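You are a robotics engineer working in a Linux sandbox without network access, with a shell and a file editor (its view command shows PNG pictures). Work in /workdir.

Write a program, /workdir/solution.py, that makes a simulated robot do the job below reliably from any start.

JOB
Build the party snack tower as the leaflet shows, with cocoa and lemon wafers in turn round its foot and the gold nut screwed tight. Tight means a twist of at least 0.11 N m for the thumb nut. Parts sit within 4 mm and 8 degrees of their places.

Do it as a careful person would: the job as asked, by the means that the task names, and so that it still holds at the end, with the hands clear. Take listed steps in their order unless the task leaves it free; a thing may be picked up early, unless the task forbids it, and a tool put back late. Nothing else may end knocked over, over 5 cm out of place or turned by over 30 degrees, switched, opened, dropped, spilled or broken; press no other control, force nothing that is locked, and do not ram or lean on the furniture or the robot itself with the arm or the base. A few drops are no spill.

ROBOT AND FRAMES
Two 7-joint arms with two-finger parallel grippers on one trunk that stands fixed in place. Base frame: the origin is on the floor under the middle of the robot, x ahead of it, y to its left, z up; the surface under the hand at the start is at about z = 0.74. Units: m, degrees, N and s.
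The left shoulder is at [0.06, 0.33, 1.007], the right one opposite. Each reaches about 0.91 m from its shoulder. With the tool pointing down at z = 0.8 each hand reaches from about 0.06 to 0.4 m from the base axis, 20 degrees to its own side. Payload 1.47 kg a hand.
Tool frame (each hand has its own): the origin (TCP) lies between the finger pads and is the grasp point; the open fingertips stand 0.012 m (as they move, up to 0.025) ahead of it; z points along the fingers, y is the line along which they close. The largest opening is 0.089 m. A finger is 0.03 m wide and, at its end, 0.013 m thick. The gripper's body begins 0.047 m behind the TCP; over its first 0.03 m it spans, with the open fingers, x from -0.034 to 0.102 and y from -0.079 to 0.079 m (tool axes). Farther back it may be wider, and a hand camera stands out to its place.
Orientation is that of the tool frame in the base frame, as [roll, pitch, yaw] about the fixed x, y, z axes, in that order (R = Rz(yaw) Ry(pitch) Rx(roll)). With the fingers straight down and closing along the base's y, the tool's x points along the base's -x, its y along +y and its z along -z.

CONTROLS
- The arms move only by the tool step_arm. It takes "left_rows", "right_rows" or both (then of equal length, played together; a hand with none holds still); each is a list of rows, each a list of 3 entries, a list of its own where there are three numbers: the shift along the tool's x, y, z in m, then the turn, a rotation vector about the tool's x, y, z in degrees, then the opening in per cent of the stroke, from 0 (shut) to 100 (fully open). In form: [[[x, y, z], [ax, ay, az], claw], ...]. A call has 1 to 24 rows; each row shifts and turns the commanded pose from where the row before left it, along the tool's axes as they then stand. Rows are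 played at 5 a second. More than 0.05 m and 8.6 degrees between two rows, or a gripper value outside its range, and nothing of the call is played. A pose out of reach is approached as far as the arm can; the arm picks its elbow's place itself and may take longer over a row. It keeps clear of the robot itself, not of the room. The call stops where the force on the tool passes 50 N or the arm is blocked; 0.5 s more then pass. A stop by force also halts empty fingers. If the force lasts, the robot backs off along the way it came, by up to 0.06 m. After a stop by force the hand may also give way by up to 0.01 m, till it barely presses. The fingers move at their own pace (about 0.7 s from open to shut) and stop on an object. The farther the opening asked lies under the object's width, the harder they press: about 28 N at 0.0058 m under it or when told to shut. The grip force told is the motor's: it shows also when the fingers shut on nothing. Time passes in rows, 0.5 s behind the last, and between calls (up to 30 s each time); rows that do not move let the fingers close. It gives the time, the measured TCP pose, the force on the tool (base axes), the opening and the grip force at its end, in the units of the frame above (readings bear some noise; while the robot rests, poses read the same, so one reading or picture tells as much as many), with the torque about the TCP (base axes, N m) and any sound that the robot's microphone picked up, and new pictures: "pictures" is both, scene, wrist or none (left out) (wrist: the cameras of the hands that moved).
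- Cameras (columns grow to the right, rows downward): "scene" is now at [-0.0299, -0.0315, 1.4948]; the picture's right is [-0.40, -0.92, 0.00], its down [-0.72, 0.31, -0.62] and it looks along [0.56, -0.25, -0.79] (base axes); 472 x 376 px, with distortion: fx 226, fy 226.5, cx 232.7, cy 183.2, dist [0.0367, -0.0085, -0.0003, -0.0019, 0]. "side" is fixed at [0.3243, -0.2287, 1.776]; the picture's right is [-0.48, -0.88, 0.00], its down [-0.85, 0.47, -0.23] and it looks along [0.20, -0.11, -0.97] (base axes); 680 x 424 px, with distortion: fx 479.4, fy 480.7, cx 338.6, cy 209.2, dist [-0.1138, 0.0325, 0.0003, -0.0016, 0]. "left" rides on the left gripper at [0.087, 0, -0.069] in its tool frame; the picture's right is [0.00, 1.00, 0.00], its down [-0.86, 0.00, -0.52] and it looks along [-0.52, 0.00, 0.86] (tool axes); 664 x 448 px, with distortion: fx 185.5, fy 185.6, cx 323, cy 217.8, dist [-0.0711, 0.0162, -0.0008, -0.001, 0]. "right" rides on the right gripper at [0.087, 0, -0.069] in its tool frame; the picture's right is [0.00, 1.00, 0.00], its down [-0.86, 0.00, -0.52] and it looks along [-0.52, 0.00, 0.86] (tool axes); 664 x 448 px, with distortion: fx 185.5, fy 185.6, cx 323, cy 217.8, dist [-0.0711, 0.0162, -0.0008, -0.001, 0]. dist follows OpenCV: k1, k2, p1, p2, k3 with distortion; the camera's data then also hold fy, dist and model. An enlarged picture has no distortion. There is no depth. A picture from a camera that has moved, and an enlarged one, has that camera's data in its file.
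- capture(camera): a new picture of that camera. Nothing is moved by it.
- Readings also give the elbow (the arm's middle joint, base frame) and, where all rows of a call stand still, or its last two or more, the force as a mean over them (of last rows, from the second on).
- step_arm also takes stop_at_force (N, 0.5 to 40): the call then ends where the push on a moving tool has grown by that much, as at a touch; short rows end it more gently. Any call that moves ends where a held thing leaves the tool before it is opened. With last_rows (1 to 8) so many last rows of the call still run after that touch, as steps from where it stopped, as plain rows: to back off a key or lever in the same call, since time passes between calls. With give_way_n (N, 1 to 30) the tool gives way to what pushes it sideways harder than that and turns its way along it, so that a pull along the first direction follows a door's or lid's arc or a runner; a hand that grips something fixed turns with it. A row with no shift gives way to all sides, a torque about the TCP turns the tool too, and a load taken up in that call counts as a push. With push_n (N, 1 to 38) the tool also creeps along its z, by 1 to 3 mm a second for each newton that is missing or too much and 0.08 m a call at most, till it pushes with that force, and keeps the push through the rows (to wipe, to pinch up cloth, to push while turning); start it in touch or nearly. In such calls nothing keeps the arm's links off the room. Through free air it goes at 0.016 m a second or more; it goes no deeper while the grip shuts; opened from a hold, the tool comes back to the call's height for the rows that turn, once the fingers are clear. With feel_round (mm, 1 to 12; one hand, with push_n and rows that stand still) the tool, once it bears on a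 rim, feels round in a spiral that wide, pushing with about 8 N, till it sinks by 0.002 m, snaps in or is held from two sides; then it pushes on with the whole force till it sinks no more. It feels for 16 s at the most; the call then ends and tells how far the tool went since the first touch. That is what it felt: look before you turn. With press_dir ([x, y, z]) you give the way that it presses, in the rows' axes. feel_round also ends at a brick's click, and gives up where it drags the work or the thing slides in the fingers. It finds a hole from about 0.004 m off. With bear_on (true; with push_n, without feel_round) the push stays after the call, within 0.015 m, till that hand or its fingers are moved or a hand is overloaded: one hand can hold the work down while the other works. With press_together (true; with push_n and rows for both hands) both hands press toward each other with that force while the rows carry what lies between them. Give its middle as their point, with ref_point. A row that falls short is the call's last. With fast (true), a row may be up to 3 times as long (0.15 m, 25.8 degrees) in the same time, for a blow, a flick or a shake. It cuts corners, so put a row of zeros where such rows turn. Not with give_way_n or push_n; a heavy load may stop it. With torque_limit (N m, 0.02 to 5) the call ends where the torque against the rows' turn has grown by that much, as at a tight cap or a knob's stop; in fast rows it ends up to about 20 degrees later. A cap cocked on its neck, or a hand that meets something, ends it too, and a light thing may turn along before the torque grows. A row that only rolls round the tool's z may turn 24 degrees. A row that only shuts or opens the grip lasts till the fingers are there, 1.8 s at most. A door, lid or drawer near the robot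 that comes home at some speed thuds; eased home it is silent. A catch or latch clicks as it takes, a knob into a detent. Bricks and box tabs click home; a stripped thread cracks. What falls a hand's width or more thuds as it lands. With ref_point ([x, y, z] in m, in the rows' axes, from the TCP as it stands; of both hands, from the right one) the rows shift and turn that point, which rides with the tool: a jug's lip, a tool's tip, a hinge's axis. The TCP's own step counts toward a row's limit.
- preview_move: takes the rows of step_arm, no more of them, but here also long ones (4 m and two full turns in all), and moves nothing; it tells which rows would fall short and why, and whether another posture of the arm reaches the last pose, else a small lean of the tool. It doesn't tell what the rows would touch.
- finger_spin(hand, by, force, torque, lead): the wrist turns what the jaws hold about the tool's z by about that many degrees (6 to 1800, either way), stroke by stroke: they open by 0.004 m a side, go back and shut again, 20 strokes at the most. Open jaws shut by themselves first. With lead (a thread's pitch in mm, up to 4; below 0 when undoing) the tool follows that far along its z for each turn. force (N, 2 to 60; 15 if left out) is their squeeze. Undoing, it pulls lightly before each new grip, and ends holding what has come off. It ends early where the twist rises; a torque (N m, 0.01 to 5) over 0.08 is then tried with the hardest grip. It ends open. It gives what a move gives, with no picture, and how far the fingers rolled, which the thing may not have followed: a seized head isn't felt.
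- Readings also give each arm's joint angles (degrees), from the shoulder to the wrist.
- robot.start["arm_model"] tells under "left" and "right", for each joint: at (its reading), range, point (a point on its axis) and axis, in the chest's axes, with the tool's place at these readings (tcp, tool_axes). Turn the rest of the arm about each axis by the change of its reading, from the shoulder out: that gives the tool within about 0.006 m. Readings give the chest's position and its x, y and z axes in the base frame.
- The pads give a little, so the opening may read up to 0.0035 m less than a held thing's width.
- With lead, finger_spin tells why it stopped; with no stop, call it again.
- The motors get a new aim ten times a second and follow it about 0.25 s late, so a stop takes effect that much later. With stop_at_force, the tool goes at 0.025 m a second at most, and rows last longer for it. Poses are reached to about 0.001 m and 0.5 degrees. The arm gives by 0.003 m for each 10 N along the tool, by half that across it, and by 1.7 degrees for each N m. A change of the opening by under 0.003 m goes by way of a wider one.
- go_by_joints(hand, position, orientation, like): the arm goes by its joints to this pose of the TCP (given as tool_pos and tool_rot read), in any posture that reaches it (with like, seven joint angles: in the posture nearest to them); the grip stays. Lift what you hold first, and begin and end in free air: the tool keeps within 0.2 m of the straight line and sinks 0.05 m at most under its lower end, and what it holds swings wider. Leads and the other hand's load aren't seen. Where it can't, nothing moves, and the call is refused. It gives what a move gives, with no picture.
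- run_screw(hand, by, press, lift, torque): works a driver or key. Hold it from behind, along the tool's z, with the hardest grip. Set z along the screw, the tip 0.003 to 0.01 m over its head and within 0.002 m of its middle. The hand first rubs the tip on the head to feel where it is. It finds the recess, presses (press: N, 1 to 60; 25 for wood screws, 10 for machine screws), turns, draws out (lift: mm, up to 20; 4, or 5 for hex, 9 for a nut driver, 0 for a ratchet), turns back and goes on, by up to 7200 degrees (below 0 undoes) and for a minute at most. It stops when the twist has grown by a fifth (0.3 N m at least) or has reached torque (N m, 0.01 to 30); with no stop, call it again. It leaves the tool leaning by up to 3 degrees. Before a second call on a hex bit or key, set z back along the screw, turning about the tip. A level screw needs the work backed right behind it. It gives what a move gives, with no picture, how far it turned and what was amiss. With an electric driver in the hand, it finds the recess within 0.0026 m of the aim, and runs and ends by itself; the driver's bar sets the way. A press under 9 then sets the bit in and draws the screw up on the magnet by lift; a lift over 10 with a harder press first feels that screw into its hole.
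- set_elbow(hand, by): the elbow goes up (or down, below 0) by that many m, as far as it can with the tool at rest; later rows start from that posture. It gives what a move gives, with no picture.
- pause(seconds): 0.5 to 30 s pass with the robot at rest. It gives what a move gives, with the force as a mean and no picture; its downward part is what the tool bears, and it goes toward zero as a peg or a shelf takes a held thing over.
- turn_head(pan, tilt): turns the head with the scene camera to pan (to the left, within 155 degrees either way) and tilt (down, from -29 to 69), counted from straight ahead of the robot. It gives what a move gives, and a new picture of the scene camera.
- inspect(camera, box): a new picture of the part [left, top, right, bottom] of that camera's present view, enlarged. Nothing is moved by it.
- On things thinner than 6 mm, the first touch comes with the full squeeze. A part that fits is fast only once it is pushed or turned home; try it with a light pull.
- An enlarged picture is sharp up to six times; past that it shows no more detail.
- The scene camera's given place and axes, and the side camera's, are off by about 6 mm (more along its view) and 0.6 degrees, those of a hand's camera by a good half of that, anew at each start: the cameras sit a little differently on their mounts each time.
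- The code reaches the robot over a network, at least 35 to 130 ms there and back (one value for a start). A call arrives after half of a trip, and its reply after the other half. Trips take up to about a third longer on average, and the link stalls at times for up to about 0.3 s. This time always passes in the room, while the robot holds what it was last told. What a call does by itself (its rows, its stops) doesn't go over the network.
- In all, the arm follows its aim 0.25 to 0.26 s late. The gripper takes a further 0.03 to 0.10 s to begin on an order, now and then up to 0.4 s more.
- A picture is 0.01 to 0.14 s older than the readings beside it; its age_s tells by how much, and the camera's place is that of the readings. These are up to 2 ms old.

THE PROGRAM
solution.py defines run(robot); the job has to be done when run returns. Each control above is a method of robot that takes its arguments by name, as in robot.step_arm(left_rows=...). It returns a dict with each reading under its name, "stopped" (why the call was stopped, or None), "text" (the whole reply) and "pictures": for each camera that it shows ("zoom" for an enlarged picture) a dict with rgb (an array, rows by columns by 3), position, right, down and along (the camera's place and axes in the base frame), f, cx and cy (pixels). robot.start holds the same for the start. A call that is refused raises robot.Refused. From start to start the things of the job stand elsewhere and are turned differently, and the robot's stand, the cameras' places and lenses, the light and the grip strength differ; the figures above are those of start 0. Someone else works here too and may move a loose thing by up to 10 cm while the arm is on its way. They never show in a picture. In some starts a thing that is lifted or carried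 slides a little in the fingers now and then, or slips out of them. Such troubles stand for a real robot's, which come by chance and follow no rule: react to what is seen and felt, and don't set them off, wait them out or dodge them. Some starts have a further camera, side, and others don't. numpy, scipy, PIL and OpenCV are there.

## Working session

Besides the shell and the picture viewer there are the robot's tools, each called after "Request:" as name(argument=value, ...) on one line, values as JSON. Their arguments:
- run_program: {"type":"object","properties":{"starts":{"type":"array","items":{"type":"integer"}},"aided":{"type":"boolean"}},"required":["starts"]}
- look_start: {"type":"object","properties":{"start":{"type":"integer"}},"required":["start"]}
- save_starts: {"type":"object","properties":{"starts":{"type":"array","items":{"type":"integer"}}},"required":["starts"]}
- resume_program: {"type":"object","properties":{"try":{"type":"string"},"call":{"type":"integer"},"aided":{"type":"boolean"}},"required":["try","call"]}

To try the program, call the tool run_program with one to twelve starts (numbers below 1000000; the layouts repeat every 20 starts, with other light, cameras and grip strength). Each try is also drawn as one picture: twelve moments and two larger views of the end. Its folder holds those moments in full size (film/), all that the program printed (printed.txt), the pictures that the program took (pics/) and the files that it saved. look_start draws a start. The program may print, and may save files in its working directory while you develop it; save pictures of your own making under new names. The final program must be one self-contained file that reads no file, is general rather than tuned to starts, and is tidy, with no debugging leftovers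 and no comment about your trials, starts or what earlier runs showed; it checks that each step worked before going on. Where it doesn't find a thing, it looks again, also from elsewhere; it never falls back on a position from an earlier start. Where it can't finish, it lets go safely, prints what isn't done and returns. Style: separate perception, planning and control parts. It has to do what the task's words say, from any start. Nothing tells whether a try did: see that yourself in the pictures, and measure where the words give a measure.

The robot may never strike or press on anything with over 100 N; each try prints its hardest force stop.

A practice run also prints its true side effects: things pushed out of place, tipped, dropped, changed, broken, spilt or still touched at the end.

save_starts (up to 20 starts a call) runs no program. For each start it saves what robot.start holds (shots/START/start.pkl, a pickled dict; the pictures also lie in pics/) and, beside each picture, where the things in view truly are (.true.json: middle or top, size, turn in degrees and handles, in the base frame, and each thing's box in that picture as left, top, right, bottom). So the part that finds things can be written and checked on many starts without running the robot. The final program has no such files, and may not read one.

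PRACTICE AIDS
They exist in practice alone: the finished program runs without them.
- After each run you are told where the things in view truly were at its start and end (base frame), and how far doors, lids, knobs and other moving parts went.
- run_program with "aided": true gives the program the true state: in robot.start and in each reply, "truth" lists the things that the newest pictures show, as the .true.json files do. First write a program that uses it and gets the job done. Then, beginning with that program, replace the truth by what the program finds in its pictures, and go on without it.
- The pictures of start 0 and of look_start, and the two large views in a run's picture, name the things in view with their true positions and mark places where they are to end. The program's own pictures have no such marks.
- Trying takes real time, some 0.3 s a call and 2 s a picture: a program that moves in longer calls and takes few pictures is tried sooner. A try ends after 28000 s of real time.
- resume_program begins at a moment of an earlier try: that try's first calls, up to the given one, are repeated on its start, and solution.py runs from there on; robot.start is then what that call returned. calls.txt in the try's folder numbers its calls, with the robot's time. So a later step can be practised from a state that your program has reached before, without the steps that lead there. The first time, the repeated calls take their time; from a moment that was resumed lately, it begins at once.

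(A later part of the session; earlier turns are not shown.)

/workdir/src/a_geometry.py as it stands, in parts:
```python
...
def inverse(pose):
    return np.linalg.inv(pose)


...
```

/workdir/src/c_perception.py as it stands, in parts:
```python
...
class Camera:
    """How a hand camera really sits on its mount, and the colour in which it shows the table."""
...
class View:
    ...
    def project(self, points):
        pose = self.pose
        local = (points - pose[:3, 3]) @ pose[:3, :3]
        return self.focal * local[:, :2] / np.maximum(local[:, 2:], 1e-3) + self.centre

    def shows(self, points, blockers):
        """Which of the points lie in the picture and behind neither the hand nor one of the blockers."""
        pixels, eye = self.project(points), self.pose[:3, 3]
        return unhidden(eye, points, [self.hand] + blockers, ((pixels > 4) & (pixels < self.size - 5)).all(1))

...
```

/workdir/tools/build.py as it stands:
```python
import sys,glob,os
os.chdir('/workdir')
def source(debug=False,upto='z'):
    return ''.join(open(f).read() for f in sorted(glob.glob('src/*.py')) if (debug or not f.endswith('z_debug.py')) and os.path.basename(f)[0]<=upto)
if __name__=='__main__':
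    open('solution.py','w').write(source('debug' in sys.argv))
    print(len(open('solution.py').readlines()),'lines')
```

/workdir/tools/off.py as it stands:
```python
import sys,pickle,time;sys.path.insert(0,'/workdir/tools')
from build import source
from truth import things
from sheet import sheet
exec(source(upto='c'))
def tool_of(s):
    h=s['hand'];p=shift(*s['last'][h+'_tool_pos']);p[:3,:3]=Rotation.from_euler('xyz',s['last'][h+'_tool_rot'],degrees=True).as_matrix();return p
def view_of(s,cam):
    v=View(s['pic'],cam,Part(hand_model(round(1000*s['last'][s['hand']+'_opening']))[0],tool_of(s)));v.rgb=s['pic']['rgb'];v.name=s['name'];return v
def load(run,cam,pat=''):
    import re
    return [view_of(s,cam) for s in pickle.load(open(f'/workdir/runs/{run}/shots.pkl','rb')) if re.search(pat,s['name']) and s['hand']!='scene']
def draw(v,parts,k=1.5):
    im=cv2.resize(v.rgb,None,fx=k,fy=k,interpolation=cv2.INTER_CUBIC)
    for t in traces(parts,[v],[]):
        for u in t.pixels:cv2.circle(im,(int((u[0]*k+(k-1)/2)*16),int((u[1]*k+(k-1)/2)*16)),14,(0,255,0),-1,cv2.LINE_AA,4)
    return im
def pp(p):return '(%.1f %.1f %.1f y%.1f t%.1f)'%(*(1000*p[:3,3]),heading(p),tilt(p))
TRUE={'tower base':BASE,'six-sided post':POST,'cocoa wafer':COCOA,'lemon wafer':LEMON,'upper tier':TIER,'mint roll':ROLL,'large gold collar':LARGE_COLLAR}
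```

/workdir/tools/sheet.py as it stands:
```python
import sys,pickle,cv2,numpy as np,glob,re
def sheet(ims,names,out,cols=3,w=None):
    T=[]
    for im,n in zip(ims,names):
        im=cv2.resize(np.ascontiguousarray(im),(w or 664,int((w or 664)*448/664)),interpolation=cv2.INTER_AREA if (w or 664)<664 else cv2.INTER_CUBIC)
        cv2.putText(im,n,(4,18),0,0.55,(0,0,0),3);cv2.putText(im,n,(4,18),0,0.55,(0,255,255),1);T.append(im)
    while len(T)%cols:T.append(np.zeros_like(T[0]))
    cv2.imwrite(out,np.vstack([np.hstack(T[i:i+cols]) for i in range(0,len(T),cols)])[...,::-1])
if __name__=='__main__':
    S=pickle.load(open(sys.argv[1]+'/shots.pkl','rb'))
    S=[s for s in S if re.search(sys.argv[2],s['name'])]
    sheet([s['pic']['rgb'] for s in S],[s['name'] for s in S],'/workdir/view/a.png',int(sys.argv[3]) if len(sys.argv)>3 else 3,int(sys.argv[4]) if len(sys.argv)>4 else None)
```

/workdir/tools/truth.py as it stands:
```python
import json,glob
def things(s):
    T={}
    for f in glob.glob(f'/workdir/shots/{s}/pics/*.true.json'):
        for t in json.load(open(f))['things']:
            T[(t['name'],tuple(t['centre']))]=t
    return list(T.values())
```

View /workdir/view/a.png

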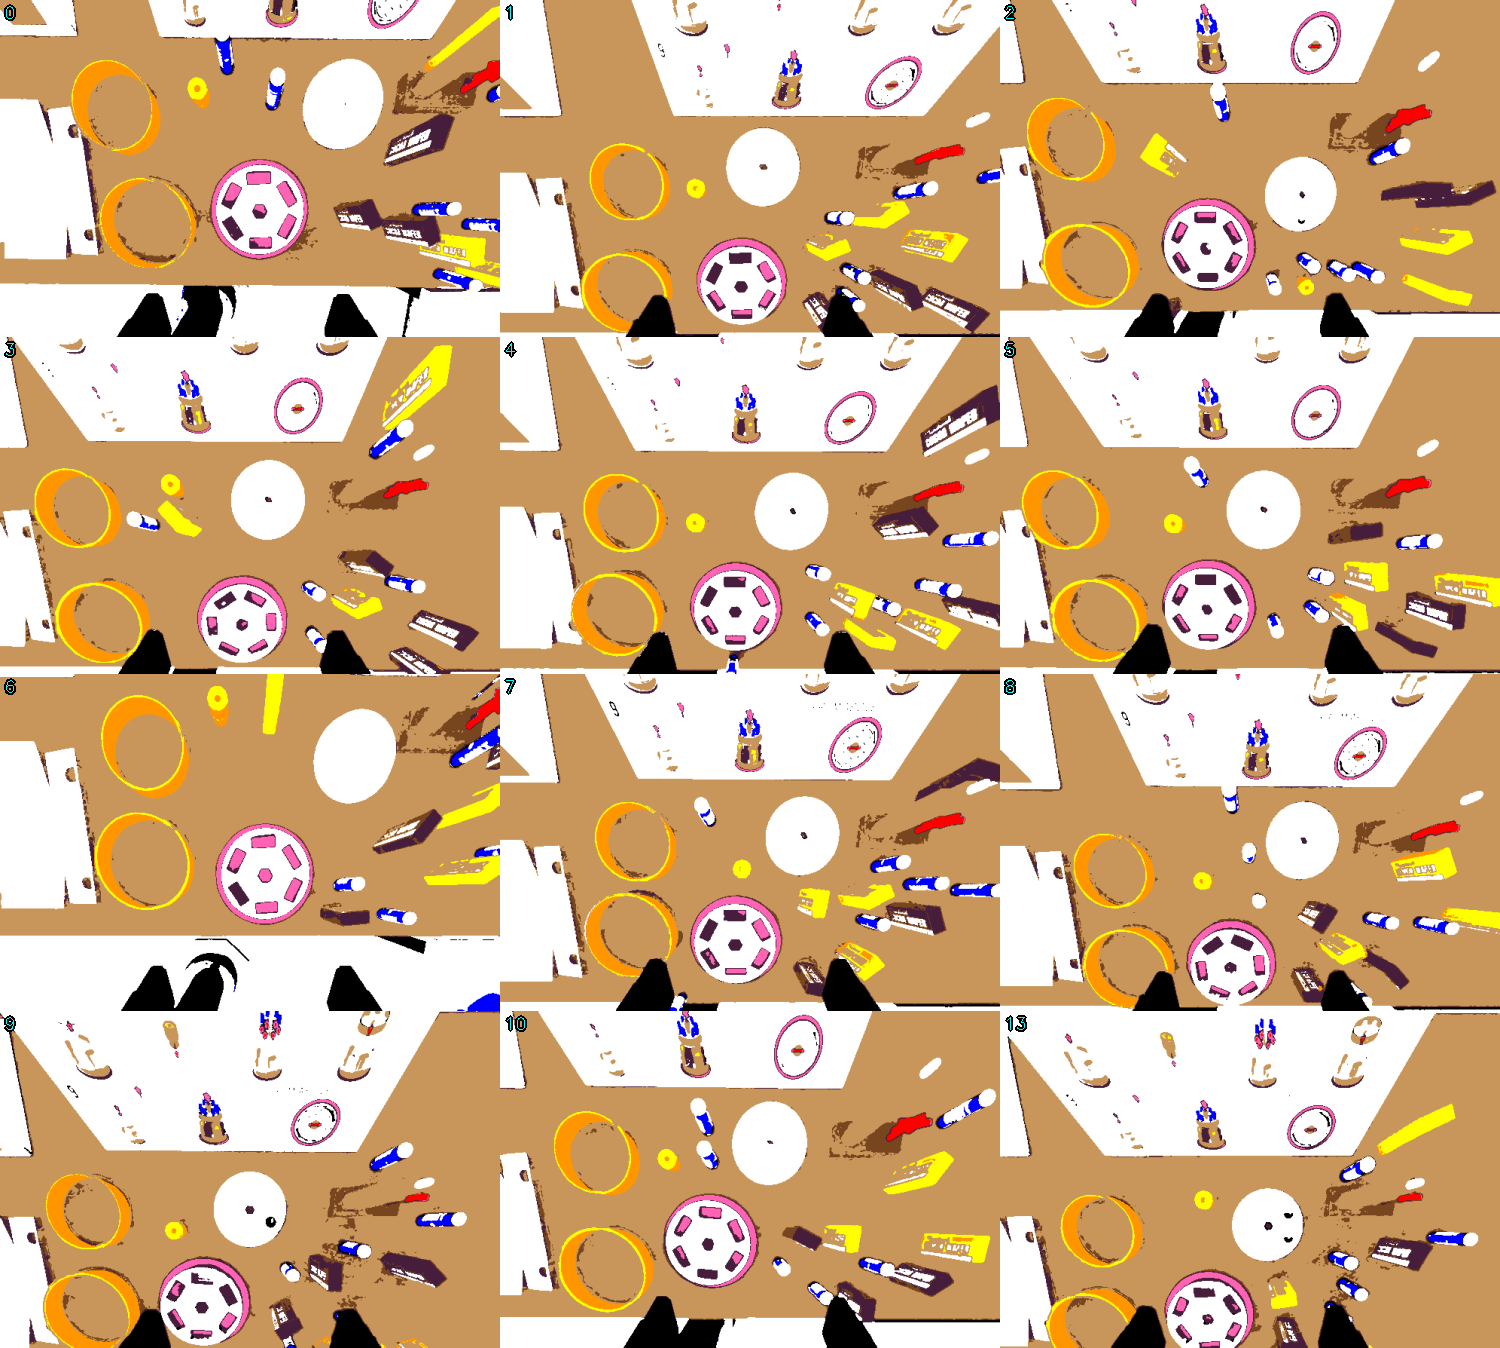

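```bash
cd /workdir && cut -c1-330 runs/011_start0/log.txt | tail -32; echo; cut -c1-260 runs/012_start0/log.txt | grep -v "^   \[" | tail -20; cat dev/t3.py | tail -22
```

```text
6 t192 r go err [-0.2  0.6 -0.2] [ 0.1  0.1 -0.1] z0.9908 F [0.6, 0.9, 0.3] T [-0.02, 0.01, -0.01] w 0.0468 0.0
9 t196 r go err [-0.2 -0.1  0.3] [ 0.1  0.2 -0. ] z1.0503 F [0.7, 0.4, 0.3] T [-0.02, 0.01, -0.01] w 0.0468 0.0
10 t198 r  err [-1.2  0.4 -2.2] [ 0.1  0.2 -0. ] z0.8115 F [-0.3, 0.0, 0.6] T [0.0, -0.03, -0.02] w 0.0499 0.0
11 t200 r  err [-0.4  0.4 -1.4] [ 0.1  0.2 -0. ] z0.7823 F [0.2, -0.9, 0.0] T [-0.01, 0.02, 0.0] w 0.0499 0.1
12 t202 r grip err [ 0.2  0.4 -0.5] [-0.   0.2 -0. ] z0.7832 F [-0.2, -0.7, 0.8] T [-0.13, 0.02, -0.01] w 0.0319 28.2
14 t203 r  err [ 0.4  1.9 -0.1] [-0.  0. -0.] z0.8136 F [-0.4, 0.0, -0.7] T [0.01, 0.0, -0.01] w 0.0319 28.1
15 t205 r  err [-1.1  0.6 -0.2] [-0.  0. -0.] z1.0498 F [0.4, -0.1, 0.0] T [0.03, -0.03, -0.02] w 0.0319 27.9
17 t207 r go err [-0.5  0.  -0.1] [ 0.3 -0.1  0.1] z1.0299 F [-1.5, 0.6, -1.8] T [0.03, 0.01, -0.01] w 0.0319 27.6
18 t208 r  err [ 0.4 -0.2 -0.5] [-0.   0.1  0.2] z0.9757 F [-0.2, 0.9, -0.6] T [0.0, -0.01, 0.02] w 0.0319 28.1
   [20] step_arm: right joints allow a turn about the tool's z of: [160.0, -180.0] | stopped in row 16 (right hand): the force on the tool changed by as much as was asked; the commanded pose now lies on the row's line, as far along as the tool got
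20 t213 r insert err [ 0.6 -0.3  2.1] [-0.   0.1  0.1] z0.9303 F [-0.7, -0.5, 0.7] T [0.0, 0.01, -0.01] w 0.0319 28.3
23 t214 r grip err [0. 0. 0.] [-0.  -0.   0.1] z0.9303 F [0.9, -0.9, -0.3] T [0.0, 0.01, -0.01] w 0.0503 0.1
24 t215 r  err [-0.8  1.1  1.3] [0. 0. 0.] z0.9616 F [0.6, 0.2, 0.6] T [0.01, 0.0, -0.02] w 0.0503 0.0
25 t216 r  err [-2.5 -2.8  2.3] [-0.  -0.   0.1] z1.0523 F [-0.6, 0.3, 0.4] T [0.04, 0.0, 0.01] w 0.0503 0.0
nut at 26
27 t218 r go err [ 0.6  0.5 -0.3] [-0.1  0.1 -0.2] z1.0197 F [0.1, -0.4, -0.4] T [-0.01, 0.0, -0.02] w 0.0503 0.1
28 t220 r  err [ 0.1 -1.5 -0.5] [-0.1  0.1 -0.2] z0.8115 F [0.7, 0.1, 0.3] T [0.01, -0.01, 0.02] w 0.0453 0.0
29 t222 r  err [ 0.   0.1 -0.1] [-0.1  0.1 -0.2] z0.7819 F [0.1, 0.3, -0.7] T [-0.02, -0.01, -0.02] w 0.0453 0.1
30 t224 r grip err [ 0.  -0.4  0.1] [-0.1  0.1 -0.2] z0.7821 F [0.8, -0.4, -0.1] T [-0.01, 0.01, -0.02] w 0.0302 27.5
32 t225 r  err [ 1.2 -0.1 -0.4] [-0.1  0.  -0.2] z0.8116 F [0.5, 0.2, 0.5] T [0.01, -0.01, 0.03] w 0.0302 27.9
33 t228 r  err [-2.3  0.7  1.8] [-0.1  0.1 -0.2] z1.0218 F [0.0, -0.5, -0.6] T [0.02, 0.01, 0.01] w 0.0302 27.6
35 t230 r go err [-0.5 -0.2 -0.1] [-0.1  0.1 -0.2] z1.0299 F [0.9, 0.2, -1.4] T [0.03, 0.01, 0.02] w 0.0302 27.5
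36 t231 r  err [ 1.8 -0.4  0.5] [-0.1  0.2 -0.2] z0.9805 F [0.2, -0.6, 0.9] T [-0.03, 0.05, 0.05] w 0.0302 27.5
   [38] step_arm: right joints allow a turn about the tool's z of: [160.0, -180.0] | stopped in row 12 (right hand): the force on the tool changed by as much as was asked; the commanded pose now lies on the row's line, as far along as the tool got
38 t234 r insert err [1.2 1.  7.9] [-0.1  0.2 -0.2] z0.9629 F [-0.3, -0.4, -0.2] T [-0.04, -0.04, -0.01] w 0.0302 27.5
spin at 39
   [40] finger_spin: fingers rolled: 720.0 | strokes: 6
40 t285 r spin err [0.9 1.3 6.3] [ 0.9 -0.1  0.5] z0.9613 F [0.3, 0.1, -0.8] T [-0.02, -0.02, 0.0] w 0.045 0.0
   [42] finger_spin: fingers rolled: 720.0 | strokes: 6
42 t336 r spin err [-0.8  0.4  4.6] [1.3 0.1 0.2] z0.9596 F [-0.8, 0.3, 0.0] T [0.0, -0.02, 0.01] w 0.045 0.1
   [44] finger_spin: fingers rolled: 683.0 | strokes: 7 | stopped: the twist at the wrist rose to the torque asked for
44 t394 r spin err [ 0.2 -0.1  3.3] [ 1.4  0.3 -1.5] z0.9583 F [-0.2, 0.0, -0.8] T [0.03, 0.01, 0.01] w 0.0444 0.0

turned 0.0 {'push_n': 15, 'bear_on': True} [-0.07, 0.11, 0.01] [-0.8, -0.2, 14.0] z 0.9563 None
turned -2.6 {'push_n': 15, 'bear_on': True} [0.05, 0.06, -0.02] [-0.2, 0.5, 15.1] z 0.9562 None
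turned -2.9 {'push_n': 15, 'bear_on': True} [0.01, -0.03, -0.05] [-0.4, -0.8, 13.4] z 0.956 None
turned -3.1 {'push_n': 15, 'bear_on': True} [0.02, -0.05, -0.16] [-1.1, -0.1, 14.2] z 0.9558 None
turned -2.6 {'push_n': 15, 'bear_on': True} [0.07, 0.06, -0.2] [-2.2, 1.1, 14.3] z 0.9557 None
turned 2.2 {'push_n': 15, 'bear_on': True} [0.06, 0.09, 0.01] [-1.5, 0.3, 16.2] z 0.9557 None
turned 2.9 {'push_n': 15, 'bear_on': True} [0.07, 0.09, 0.04] [-1.5, 0.6, 14.2] z 0.9556 None
turned 2.9 {'push_n': 15, 'bear_on': True} [-0.01, -0.11, 0.12] [-0.9, -0.5, 13.5] z 0.9555 None
turned 2.8 {'push_n': 15, 'bear_on': True} [-0.07, 0.06, 0.31] [-1.9, -1.1, 14.6] z 0.9554 None
turned 2.6 {'push_n': 15, 'bear_on': True} [-0.14, 0.06, 0.41] [-2.4, -0.6, 16.3] z 0.9551 None
turned 3.4 {'push_n': 15, 'bear_on': True} [-0.1, 0.05, 0.35] [-2.1, -0.9, 14.9] z 0.9545 None
turned 3.0 {'push_n': 15, 'bear_on': True} [-0.11, 0.09, 0.27] [-1.3, 0.1, 14.2] z 0.954 None
turned 3.0 {'push_n': 15, 'bear_on': True} [-0.18, 0.02, 0.37] [-1.0, -1.5, 14.7] z 0.9537 None
turned 18.6 {'push_n': 15, 'bear_on': True, 'torque_limit': 0.1} [0.04, 0.09, 0.16] [0.0, -0.9, 1.4] z 0.9538 stopped in row 11 (right hand): the torque grew by the amount asked; the commanded pose is now the measured one
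turned 0.2 {'push_n': 15, 'bear_on': True, 'torque_limit': 0.1} [-0.05, -0.05, 0.09] [0.4, 0.2, -0.9] z 0.9538 stopped in row 2 (right hand): the torque grew by the amount asked; the commanded pose is now the measured one
turned 0.4 {'push_n': 15, 'bear_on': True, 'torque_limit': 0.2} [0.0, 0.06, 0.02] [0.1, 0.1, 1.8] z 0.9539 stopped in row 2 (right hand): the torque grew by the amount asked; the commanded pose is now the measured one
turned 1.3 {'push_n': 15, 'bear_on': True, 'torque_limit': 0.2} [-0.01, 0.03, 0.03] [-1.0, -0.5, 0.9] z 0.954 stopped in row 3 (right hand): the torque grew by the amount asked; the commanded pose is now the measured one
turned 1.2 {'push_n': 15, 'bear_on': True, 'torque_limit': 0.3} [-0.02, 0.05, 0.02] [-0.6, 0.1, 0.8] z 0.9543 stopped in row 3 (right hand): the torque grew by the amount asked; the commanded pose is now the measured one
25 t425 r grip err [ 0.1  0.  -0.2] [ 0.   0.  -0.1] z0.9541 F [0.8, 0.3, 0.0] T [0.01, -0.01, 0.02] w 0.0505 0.0
26 t426 r  err [-1.  -0.2 -0.6] [-0.  -0.   0.1] z1.0035 F [-0.3, -0.4, -0.6] T [-0.01, 0.02, -0.01] w 0.0505 0.0
    g = inverse(C) @ l.pose; L.say('g', np.round(1000 * (g - G)[:3, 3], 1))
    L.snap('left', 'grip', HAND)
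    l.glide(up(C @ G, 0.03), 0.01); l.glide(up(C @ G, 0.20)); L.snap('left', 'held', HAND); L.snap('right', 'side')
    B = shift(0.504, -0.238, 0.74) @ turn(Z, 2.0)
    def pose(z, off):
        depth = max(0, 0.844 - (z + 0.034 - DEP))
        ang = np.degrees(max(depth, 0.007) * np.tan(np.radians(P)) / 0.0752)
        return B @ shift(0, off, z - 0.74) @ turn(Z, -ang) @ G
    l.glide(pose(0.94, 0)); l.glide(pose(0.86, 0), 0.02); l.glide(pose(0.83, 0), 0.005, stop_at_force=5)
    L.snap('left', 'around', HAND)
    OFF = 0.0045
    l.glide(pose(0.826, OFF), 0.003, stop_at_force=5)
    rep = L.call('step_arm', left_rows=l.rows([pose(z, OFF) for z in np.arange(0.823, 0.7755, -0.003)]), pictures='none', stop_at_force=4); l.report('deep', l.aim)
    if rep['stopped']: l.aim = l.pose
    L.snap('left', 'deep', HAND); L.snap('scene', 'deep', [170, 130, 290, 226])
    l.glide(shift(0, -OFF, 0) @ l.aim, 0.001, tag='centre', stop_at_force=3)
    L.snap('left', 'centre', HAND)
    l.glide(up(l.aim, -0.006), 0.001, tag='engage', stop_at_force=3)
    L.snap('left', 'engage', HAND); L.snap('scene', 'engage', [170, 130, 290, 226])
    l.grip(0.006); L.snap('left', 'let', HAND)
    l.glide(shift(0, 0.002, 0) @ l.aim @ shift(0, 0, -0.06), 0.006, tag='out'); l.glide(up(l.aim, 0.1))
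    L.snap('left', 'done', HAND); L.snap('scene', 'done', [170, 130, 290, 226])
```

```bash
cd /workdir && cut -c1-200 runs/010_start0/log.txt | tail -22; head -12 dev/t3.py | tail -1; grep -n "G =\|DEP\|P =" dev/t3.py | head; python3 tools/sheet.py runs/010_start0 'deep|engage|done' 3 520
```

```text
2 t149 r go err [ 0.8 -0.8  0.8] [-0.1  0.1 -0.1] z1.0508 F [-1.0, -0.6, -0.3] T [0.02, 0.03, 0.01] w 0.0468 0.0
4 t154 l go err [ 0.3 -0.3 -0.4] [-0.1  0.1 -0.1] z0.8892 F [0.0, -0.9, -0.7] T [-0.02, -0.01, -0.02] w 0.0889 0.0
5 t155 l  err [1.5 0.6 2.1] [-0.1  0.2 -0.2] z0.8117 F [0.0, 0.1, -0.4] T [-0.01, 0.04, -0.01] w 0.0155 0.1
6 t157 l  err [-0.4  0.2 -0.5] [-0.1  0.1 -0.1] z0.7891 F [-0.2, -0.2, 1.0] T [0.03, 0.04, 0.0] w 0.0155 0.1
7 t158 l grip err [-0.3  0.3 -0.4] [-0.1  0.1 -0.1] z0.7892 F [0.2, 1.0, -1.1] T [0.02, -0.02, -0.01] w 0.0027 25.3
g [-0.3  0.3 -0.4]
9 t159 l  err [ 1.2  0.3 -0.4] [-0.1  0.1 -0.1] z0.8192 F [0.7, -0.3, -0.3] T [0.03, 0.0, 0.02] w 0.0027 24.9
10 t161 l  err [-0.9 -0.1  0.1] [-0.1  0.1 -0.1] z0.9897 F [-0.5, -0.3, -0.3] T [0.01, 0.01, 0.0] w 0.0027 24.5
13 t163 l  err [-0.8  0.6 -1.3] [-0.   0.1  0.1] z0.9883 F [0.4, -0.6, -0.2] T [0.01, 0.01, -0.01] w 0.0027 24.5
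14 t165 l  err [0.1 0.5 0.1] [-0.1  0.1  0.1] z0.9097 F [0.0, 0.0, -0.8] T [0.03, 0.0, 0.02] w 0.0027 25.5
15 t167 l  err [ 1.3 -0.1  1. ] [-0.1  0.1  0.1] z0.8806 F [0.1, 0.1, -0.4] T [0.03, 0.01, 0.0] w 0.0027 24.8
17 t168 l  err [1.2 0.7 0.1] [-0.1  0.1  0.1] z0.8757 F [0.7, -0.9, -0.8] T [-0.02, 0.03, 0.01] w 0.0027 25.1
   [18] step_arm: left joints allow a turn about the tool's z of: [250.0, -160.0] | stopped in row 16 (left hand): the force on the tool changed by as much as was asked; the commanded pose now lies on
18 t172 l deep err [-0.  -0.6  5.3] [-0.2  0.1 -0.7] z0.8329 F [0.6, 0.3, 0.3] T [-0.03, 0.01, 0.01] w 0.0027 24.9
21 t174 l centre err [-0.8  1.  -0.6] [ 0.7  0.1 -0.3] z0.8323 F [-0.7, 2.0, 1.3] T [0.0, 0.04, -0.01] w 0.0027 24.7
   [23] step_arm: left joints allow a turn about the tool's z of: [250.0, -160.0] | stopped in row 6 (left hand): the force on the tool changed by as much as was asked; the commanded pose now lies on 
23 t176 l engage err [-0.8  1.   5.4] [ 0.6  0.1 -0.3] z0.8323 F [0.9, 1.9, 0.3] T [0.05, 0.03, 0.03] w 0.0027 24.5
26 t178 l grip err [-0.4 -0.9  0.2] [-0.4 -0.1  0.1] z0.8325 F [0.1, 0.7, 2.8] T [-0.04, 0.06, -0.04] w 0.0064 0.1
28 t181 l out err [-0.2 -0.8 -0.7] [-0.4 -0.1  0.1] z0.8883 F [-0.5, -0.2, -0.2] T [0.02, 0.02, -0.02] w 0.0064 0.0
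29 t182 l  err [-0.6 -1.4 -0.3] [-0.3 -0.3  0.2] z0.9887 F [0.6, -0.1, 0.3] T [-0.02, -0.02, 0.03] w 0.0064 0.1
    L.snap('left', 'grip', HAND)
7:    P = 19; DEP = 0.008
8:    G = shift(0, 0.0752, 0.034 - DEP) @ pointing_down(180, P) @ shift(0, 0, -0.025)
16:        depth = max(0, 0.844 - (z + 0.034 - DEP))
```

View /workdir/view/a.png

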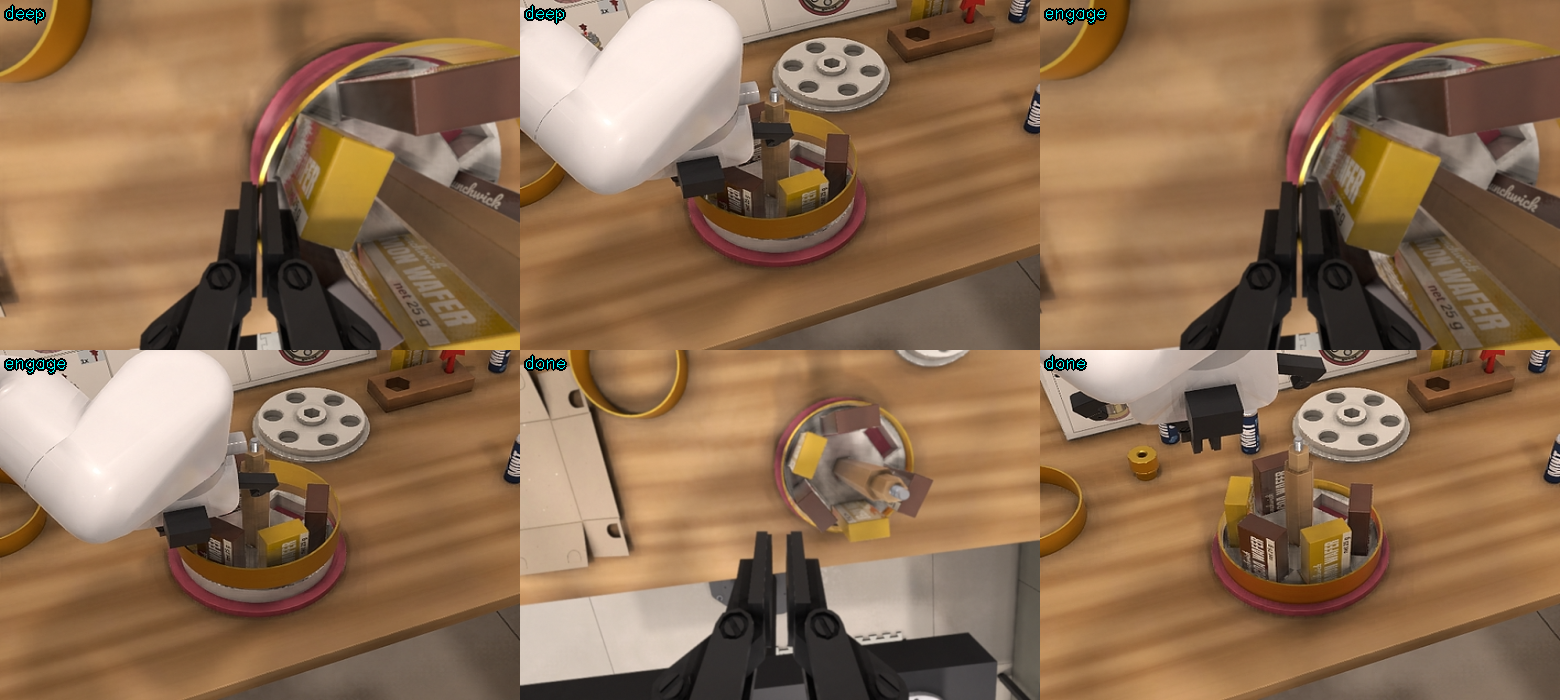

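```bash
cd /workdir && export OMP_NUM_THREADS=1 && python3 - <<'E'
import sys;sys.path.insert(0,'tools')
from truth import things
import json,glob
for s in range(20):
    T=things(s);p=[t for t in T if 'post' in t['name']];b=[t for t in T if 'base' in t['name']]
    c=[t for t in T if 'collar' in t['name']]
    print(s,[(t['centre'],t.get('yaw')) for t in b+p+c],len(T))
print(set(t['name'] for s in range(20) for t in things(s)))
print(json.load(open('shots/0/pics/000_right.json')))
E
cat > tools/t_leaf.py <<'E'
exec(open('/workdir/tools/off.py').read())
for n in (0,1,9):
    cam=Camera();V=load(f'006_start{n}',cam)[3:]
    best=[]
    for lean in range(10,45,3):
      for foot in np.arange(0.55,0.82,0.004):
        ims=[]
        for v in V:
            lens=np.array([[v.focal,0,v.centre[0]],[0,v.focal,v.centre[1]],[0,0,1]]);c=0.004
            s,co=np.sin(np.radians(lean)),np.cos(np.radians(lean))
            pl=np.array([[0,c*s,foot],[c,0,-0.45],[0,c*co,0.75],[0,0,1]])
            g=cv2.GaussianBlur(v.colours[...,2].copy(),(0,0),1.5);g=g-cv2.GaussianBlur(g,(0,0),6)
            ims.append(cv2.warpPerspective(g,lens@inverse(v.pose)[:3]@pl,(90,50),flags=cv2.INTER_LINEAR|cv2.WARP_INVERSE_MAP))
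        I=np.array(ims);best.append((float((I.sum(0)**2-(I**2).sum(0)).sum()/(I**2).sum()),lean,round(foot,3)))
    print(n,sorted(best)[-3:])
E
timeout 500 python3 tools/t_leaf.py
```

```text
0 [([0.504, -0.238, 0.757], -87.0), ([0.69, -0.485, 0.831], -90.0), ([0.479, -0.045, 0.757], -82.0)] 16
1 [([0.374, -0.204, 0.757], -89.0), ([0.59, -0.435, 0.831], -90.0), ([0.359, 0.01, 0.757], 64.0)] 16
2 [([0.445, -0.145, 0.757], -90.0), ([0.64, -0.385, 0.831], -90.0), ([0.411, 0.071, 0.757], -90.0)] 16
3 [([0.367, -0.209, 0.757], 4.0), ([0.59, -0.385, 0.831], -90.0), ([0.366, 0.05, 0.757], -84.0)] 16
4 [([0.395, -0.195, 0.757], -90.0), ([0.59, -0.435, 0.831], -90.0), ([0.386, 0.024, 0.757], -92.0)] 16
5 [([0.395, -0.145, 0.757], -90.0), ([0.59, -0.385, 0.831], -90.0), ([0.372, 0.056, 0.757], 179.0)] 16
6 [([0.521, -0.245, 0.757], -86.0), ([0.74, -0.485, 0.831], -90.0), ([0.54, -0.043, 0.757], -82.0)] 16
7 [([0.395, -0.195, 0.757], -90.0), ([0.59, -0.435, 0.831], -90.0), ([0.409, -0.004, 0.757], -90.0)] 16
8 [([0.358, -0.186, 0.757], -174.0), ([0.59, -0.435, 0.831], -90.0), ([0.354, 0.007, 0.757], -88.0)] 16
9 [([0.357, -0.133, 0.757], -94.0), ([0.54, -0.385, 0.831], -90.0), ([0.344, 0.075, 0.757], -100.0)] 16
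10 [([0.465, -0.149, 0.757], -95.0), ([0.64, -0.385, 0.831], -90.0), ([0.416, 0.043, 0.757], 180.0)] 16
11 [([0.513, -0.157, 0.757], -90.0), ([0.69, -0.385, 0.831], -90.0), ([0.466, 0.058, 0.757], -92.0)] 16
12 [([0.445, -0.145, 0.757], -90.0), ([0.64, -0.385, 0.831], -90.0), ([0.435, 0.056, 0.757], -85.0)] 16
13 [([0.329, -0.146, 0.757], -87.0), ([0.54, -0.385, 0.831], -90.0), ([0.304, 0.074, 0.757], -4.0)] 16
14 [([0.395, -0.145, 0.757], -90.0), ([0.59, -0.385, 0.831], -90.0), ([0.388, 0.047, 0.757], -98.0)] 16
15 [([0.329, -0.15, 0.757], -176.0), ([0.54, -0.385, 0.831], -90.0), ([0.309, 0.06, 0.757], -63.0)] 16
16 [([0.34, -0.163, 0.757], -93.0), ([0.54, -0.385, 0.831], -90.0), ([0.334, 0.046, 0.757], -91.0)] 16
17 [([0.389, -0.232, 0.757], -89.0), ([0.59, -0.435, 0.831], -90.0), ([0.381, 0.024, 0.757], -90.0)] 16
18 [([0.41, -0.215, 0.757], -98.0), ([0.59, -0.435, 0.831], -90.0), ([0.392, 0.009, 0.757], -9.0)] 16
19 [([0.428, -0.155, 0.757], -98.0), ([0.64, -0.385, 0.831], -90.0), ([0.435, 0.051, 0.757], -83.0)] 16
{'cocoa wafer', 'tower base', 'mint roll', 'six-sided post', 'lemon wafer', 'large gold collar', 'upper tier'}
{'position': [0.2625, -0.5266, 1.1265], 'right': [-0.0, 1.0, -0.0003], 'down': [0.8561, 0.0001, 0.5169], 'along': [0.5169, -0.0002, -0.8561], 'f': 185.5, 'cx': 323.0, 'cy': 217.8, 'fy': 185.6, 'dist': [-0.0711, 0.0162, -0.0008, -0.001, 0], 'model': 'radial', 'age_s': 0.032}
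0 [(2.038329601287842, 28, np.float64(0.774)), (2.054349899291992, 34, np.float64(0.766)), (2.0757627487182617, 31, np.float64(0.77))]
1 [(2.328617572784424, 34, np.float64(0.666)), (2.7086219787597656, 28, np.float64(0.67)), (2.857903242111206, 31, np.float64(0.666))]
9 [(2.580585479736328, 28, np.float64(0.626)), (2.598996877670288, 34, np.float64(0.618)), (2.8820066452026367, 31, np.float64(0.622))]
```

```bash
cd /workdir && export OMP_NUM_THREADS=1 && cat > tools/t_card.py <<'E'
exec(open('/workdir/tools/off.py').read())
for n in (0,1,2,3,4,5,6,7,8,9,10,13):
    cam=Camera();V=load(f'006_start{n}',cam);T=things(n)
    c=[t for t in T if 'collar' in t['name']][0]['centre'];p=[t for t in T if 'post' in t['name']][0]['centre'];ti=[t for t in T if 'tier' in t['name']][0]['centre']
    def col(pts):
        out=[]
        for v in V:
            s=v.shows(pts,[]);u=v.project(pts[s]).astype(int);out.append(v.colours[u[:,1],u[:,0]]-cam.wood)
        o=np.vstack(out);return np.percentile(o,[15,50,85],axis=0).T.round(2).tolist()
    r=np.random.rand(300,2)
    print(n,'card',col(np.c_[c[0]+0.1*r[:,0],c[1]+0.13+0.1*r[:,1],np.full(300,.74)]),'leaf',col(np.c_[p[0]+0.09+0.05*r[:,0],p[1]+0.05+0.25*r[:,1],np.full(300,.74)]))
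E
python3 tools/t_card.py
```

```text
0 card [[-0.16, -0.15, -0.14], [0.22, 0.23, 0.23], [0.24, 0.3, 0.33]] leaf [[-0.22, -0.22, -0.07], [0.21, 0.32, 0.32], [-0.4, 0.38, 0.53]]
1 card [[-0.15, -0.14, -0.13], [0.22, 0.23, 0.23], [0.29, 0.36, 0.42]] leaf [[-0.22, -0.21, -0.18], [0.29, 0.31, 0.32], [0.1, 0.46, 0.57]]
2 card [[-0.15, -0.14, -0.14], [0.21, 0.22, 0.23], [0.3, 0.35, 0.43]] leaf [[-0.22, -0.21, -0.11], [0.25, 0.31, 0.31], [-0.19, 0.43, 0.59]]
3 card [[-0.16, -0.15, -0.15], [0.22, 0.23, 0.24], [0.37, 0.43, 0.49]] leaf [[-0.23, -0.22, -0.09], [0.25, 0.31, 0.32], [-0.15, 0.53, 0.66]]
4 card [[-0.15, -0.14, -0.14], [0.21, 0.22, 0.22], [0.32, 0.38, 0.44]] leaf [[-0.21, -0.21, -0.15], [0.26, 0.3, 0.31], [-0.09, 0.47, 0.58]]
5 card [[-0.15, -0.14, -0.14], [0.21, 0.22, 0.22], [0.34, 0.37, 0.42]] leaf [[-0.22, -0.21, -0.14], [0.26, 0.31, 0.31], [-0.09, 0.5, 0.58]]
6 card [[-0.15, -0.15, -0.14], [0.22, 0.23, 0.23], [0.33, 0.4, 0.44]] leaf [[-0.21, -0.21, -0.08], [0.2, 0.31, 0.31], [-0.17, 0.57, 0.65]]
7 card [[-0.14, -0.14, -0.13], [0.22, 0.23, 0.23], [0.32, 0.39, 0.45]] leaf [[-0.21, -0.21, -0.15], [0.27, 0.31, 0.32], [-0.03, 0.5, 0.59]]
8 card [[-0.15, -0.14, -0.14], [0.22, 0.23, 0.23], [0.25, 0.32, 0.39]] leaf [[-0.22, -0.21, -0.14], [0.27, 0.32, 0.32], [-0.16, 0.44, 0.54]]
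9 card [[-0.14, -0.14, -0.13], [0.22, 0.22, 0.23], [0.09, 0.18, 0.24]] leaf [[-0.21, -0.2, -0.14], [0.26, 0.31, 0.31], [-0.24, 0.34, 0.41]]
10 card [[-0.15, -0.15, -0.14], [0.21, 0.22, 0.23], [0.32, 0.37, 0.42]] leaf [[-0.22, -0.21, -0.09], [0.24, 0.31, 0.31], [-0.22, 0.42, 0.57]]
13 card [[-0.14, -0.14, -0.13], [0.22, 0.23, 0.23], [0.17, 0.23, 0.29]] leaf [[-0.21, -0.21, -0.11], [0.26, 0.31, 0.32], [-0.23, 0.4, 0.51]]
```

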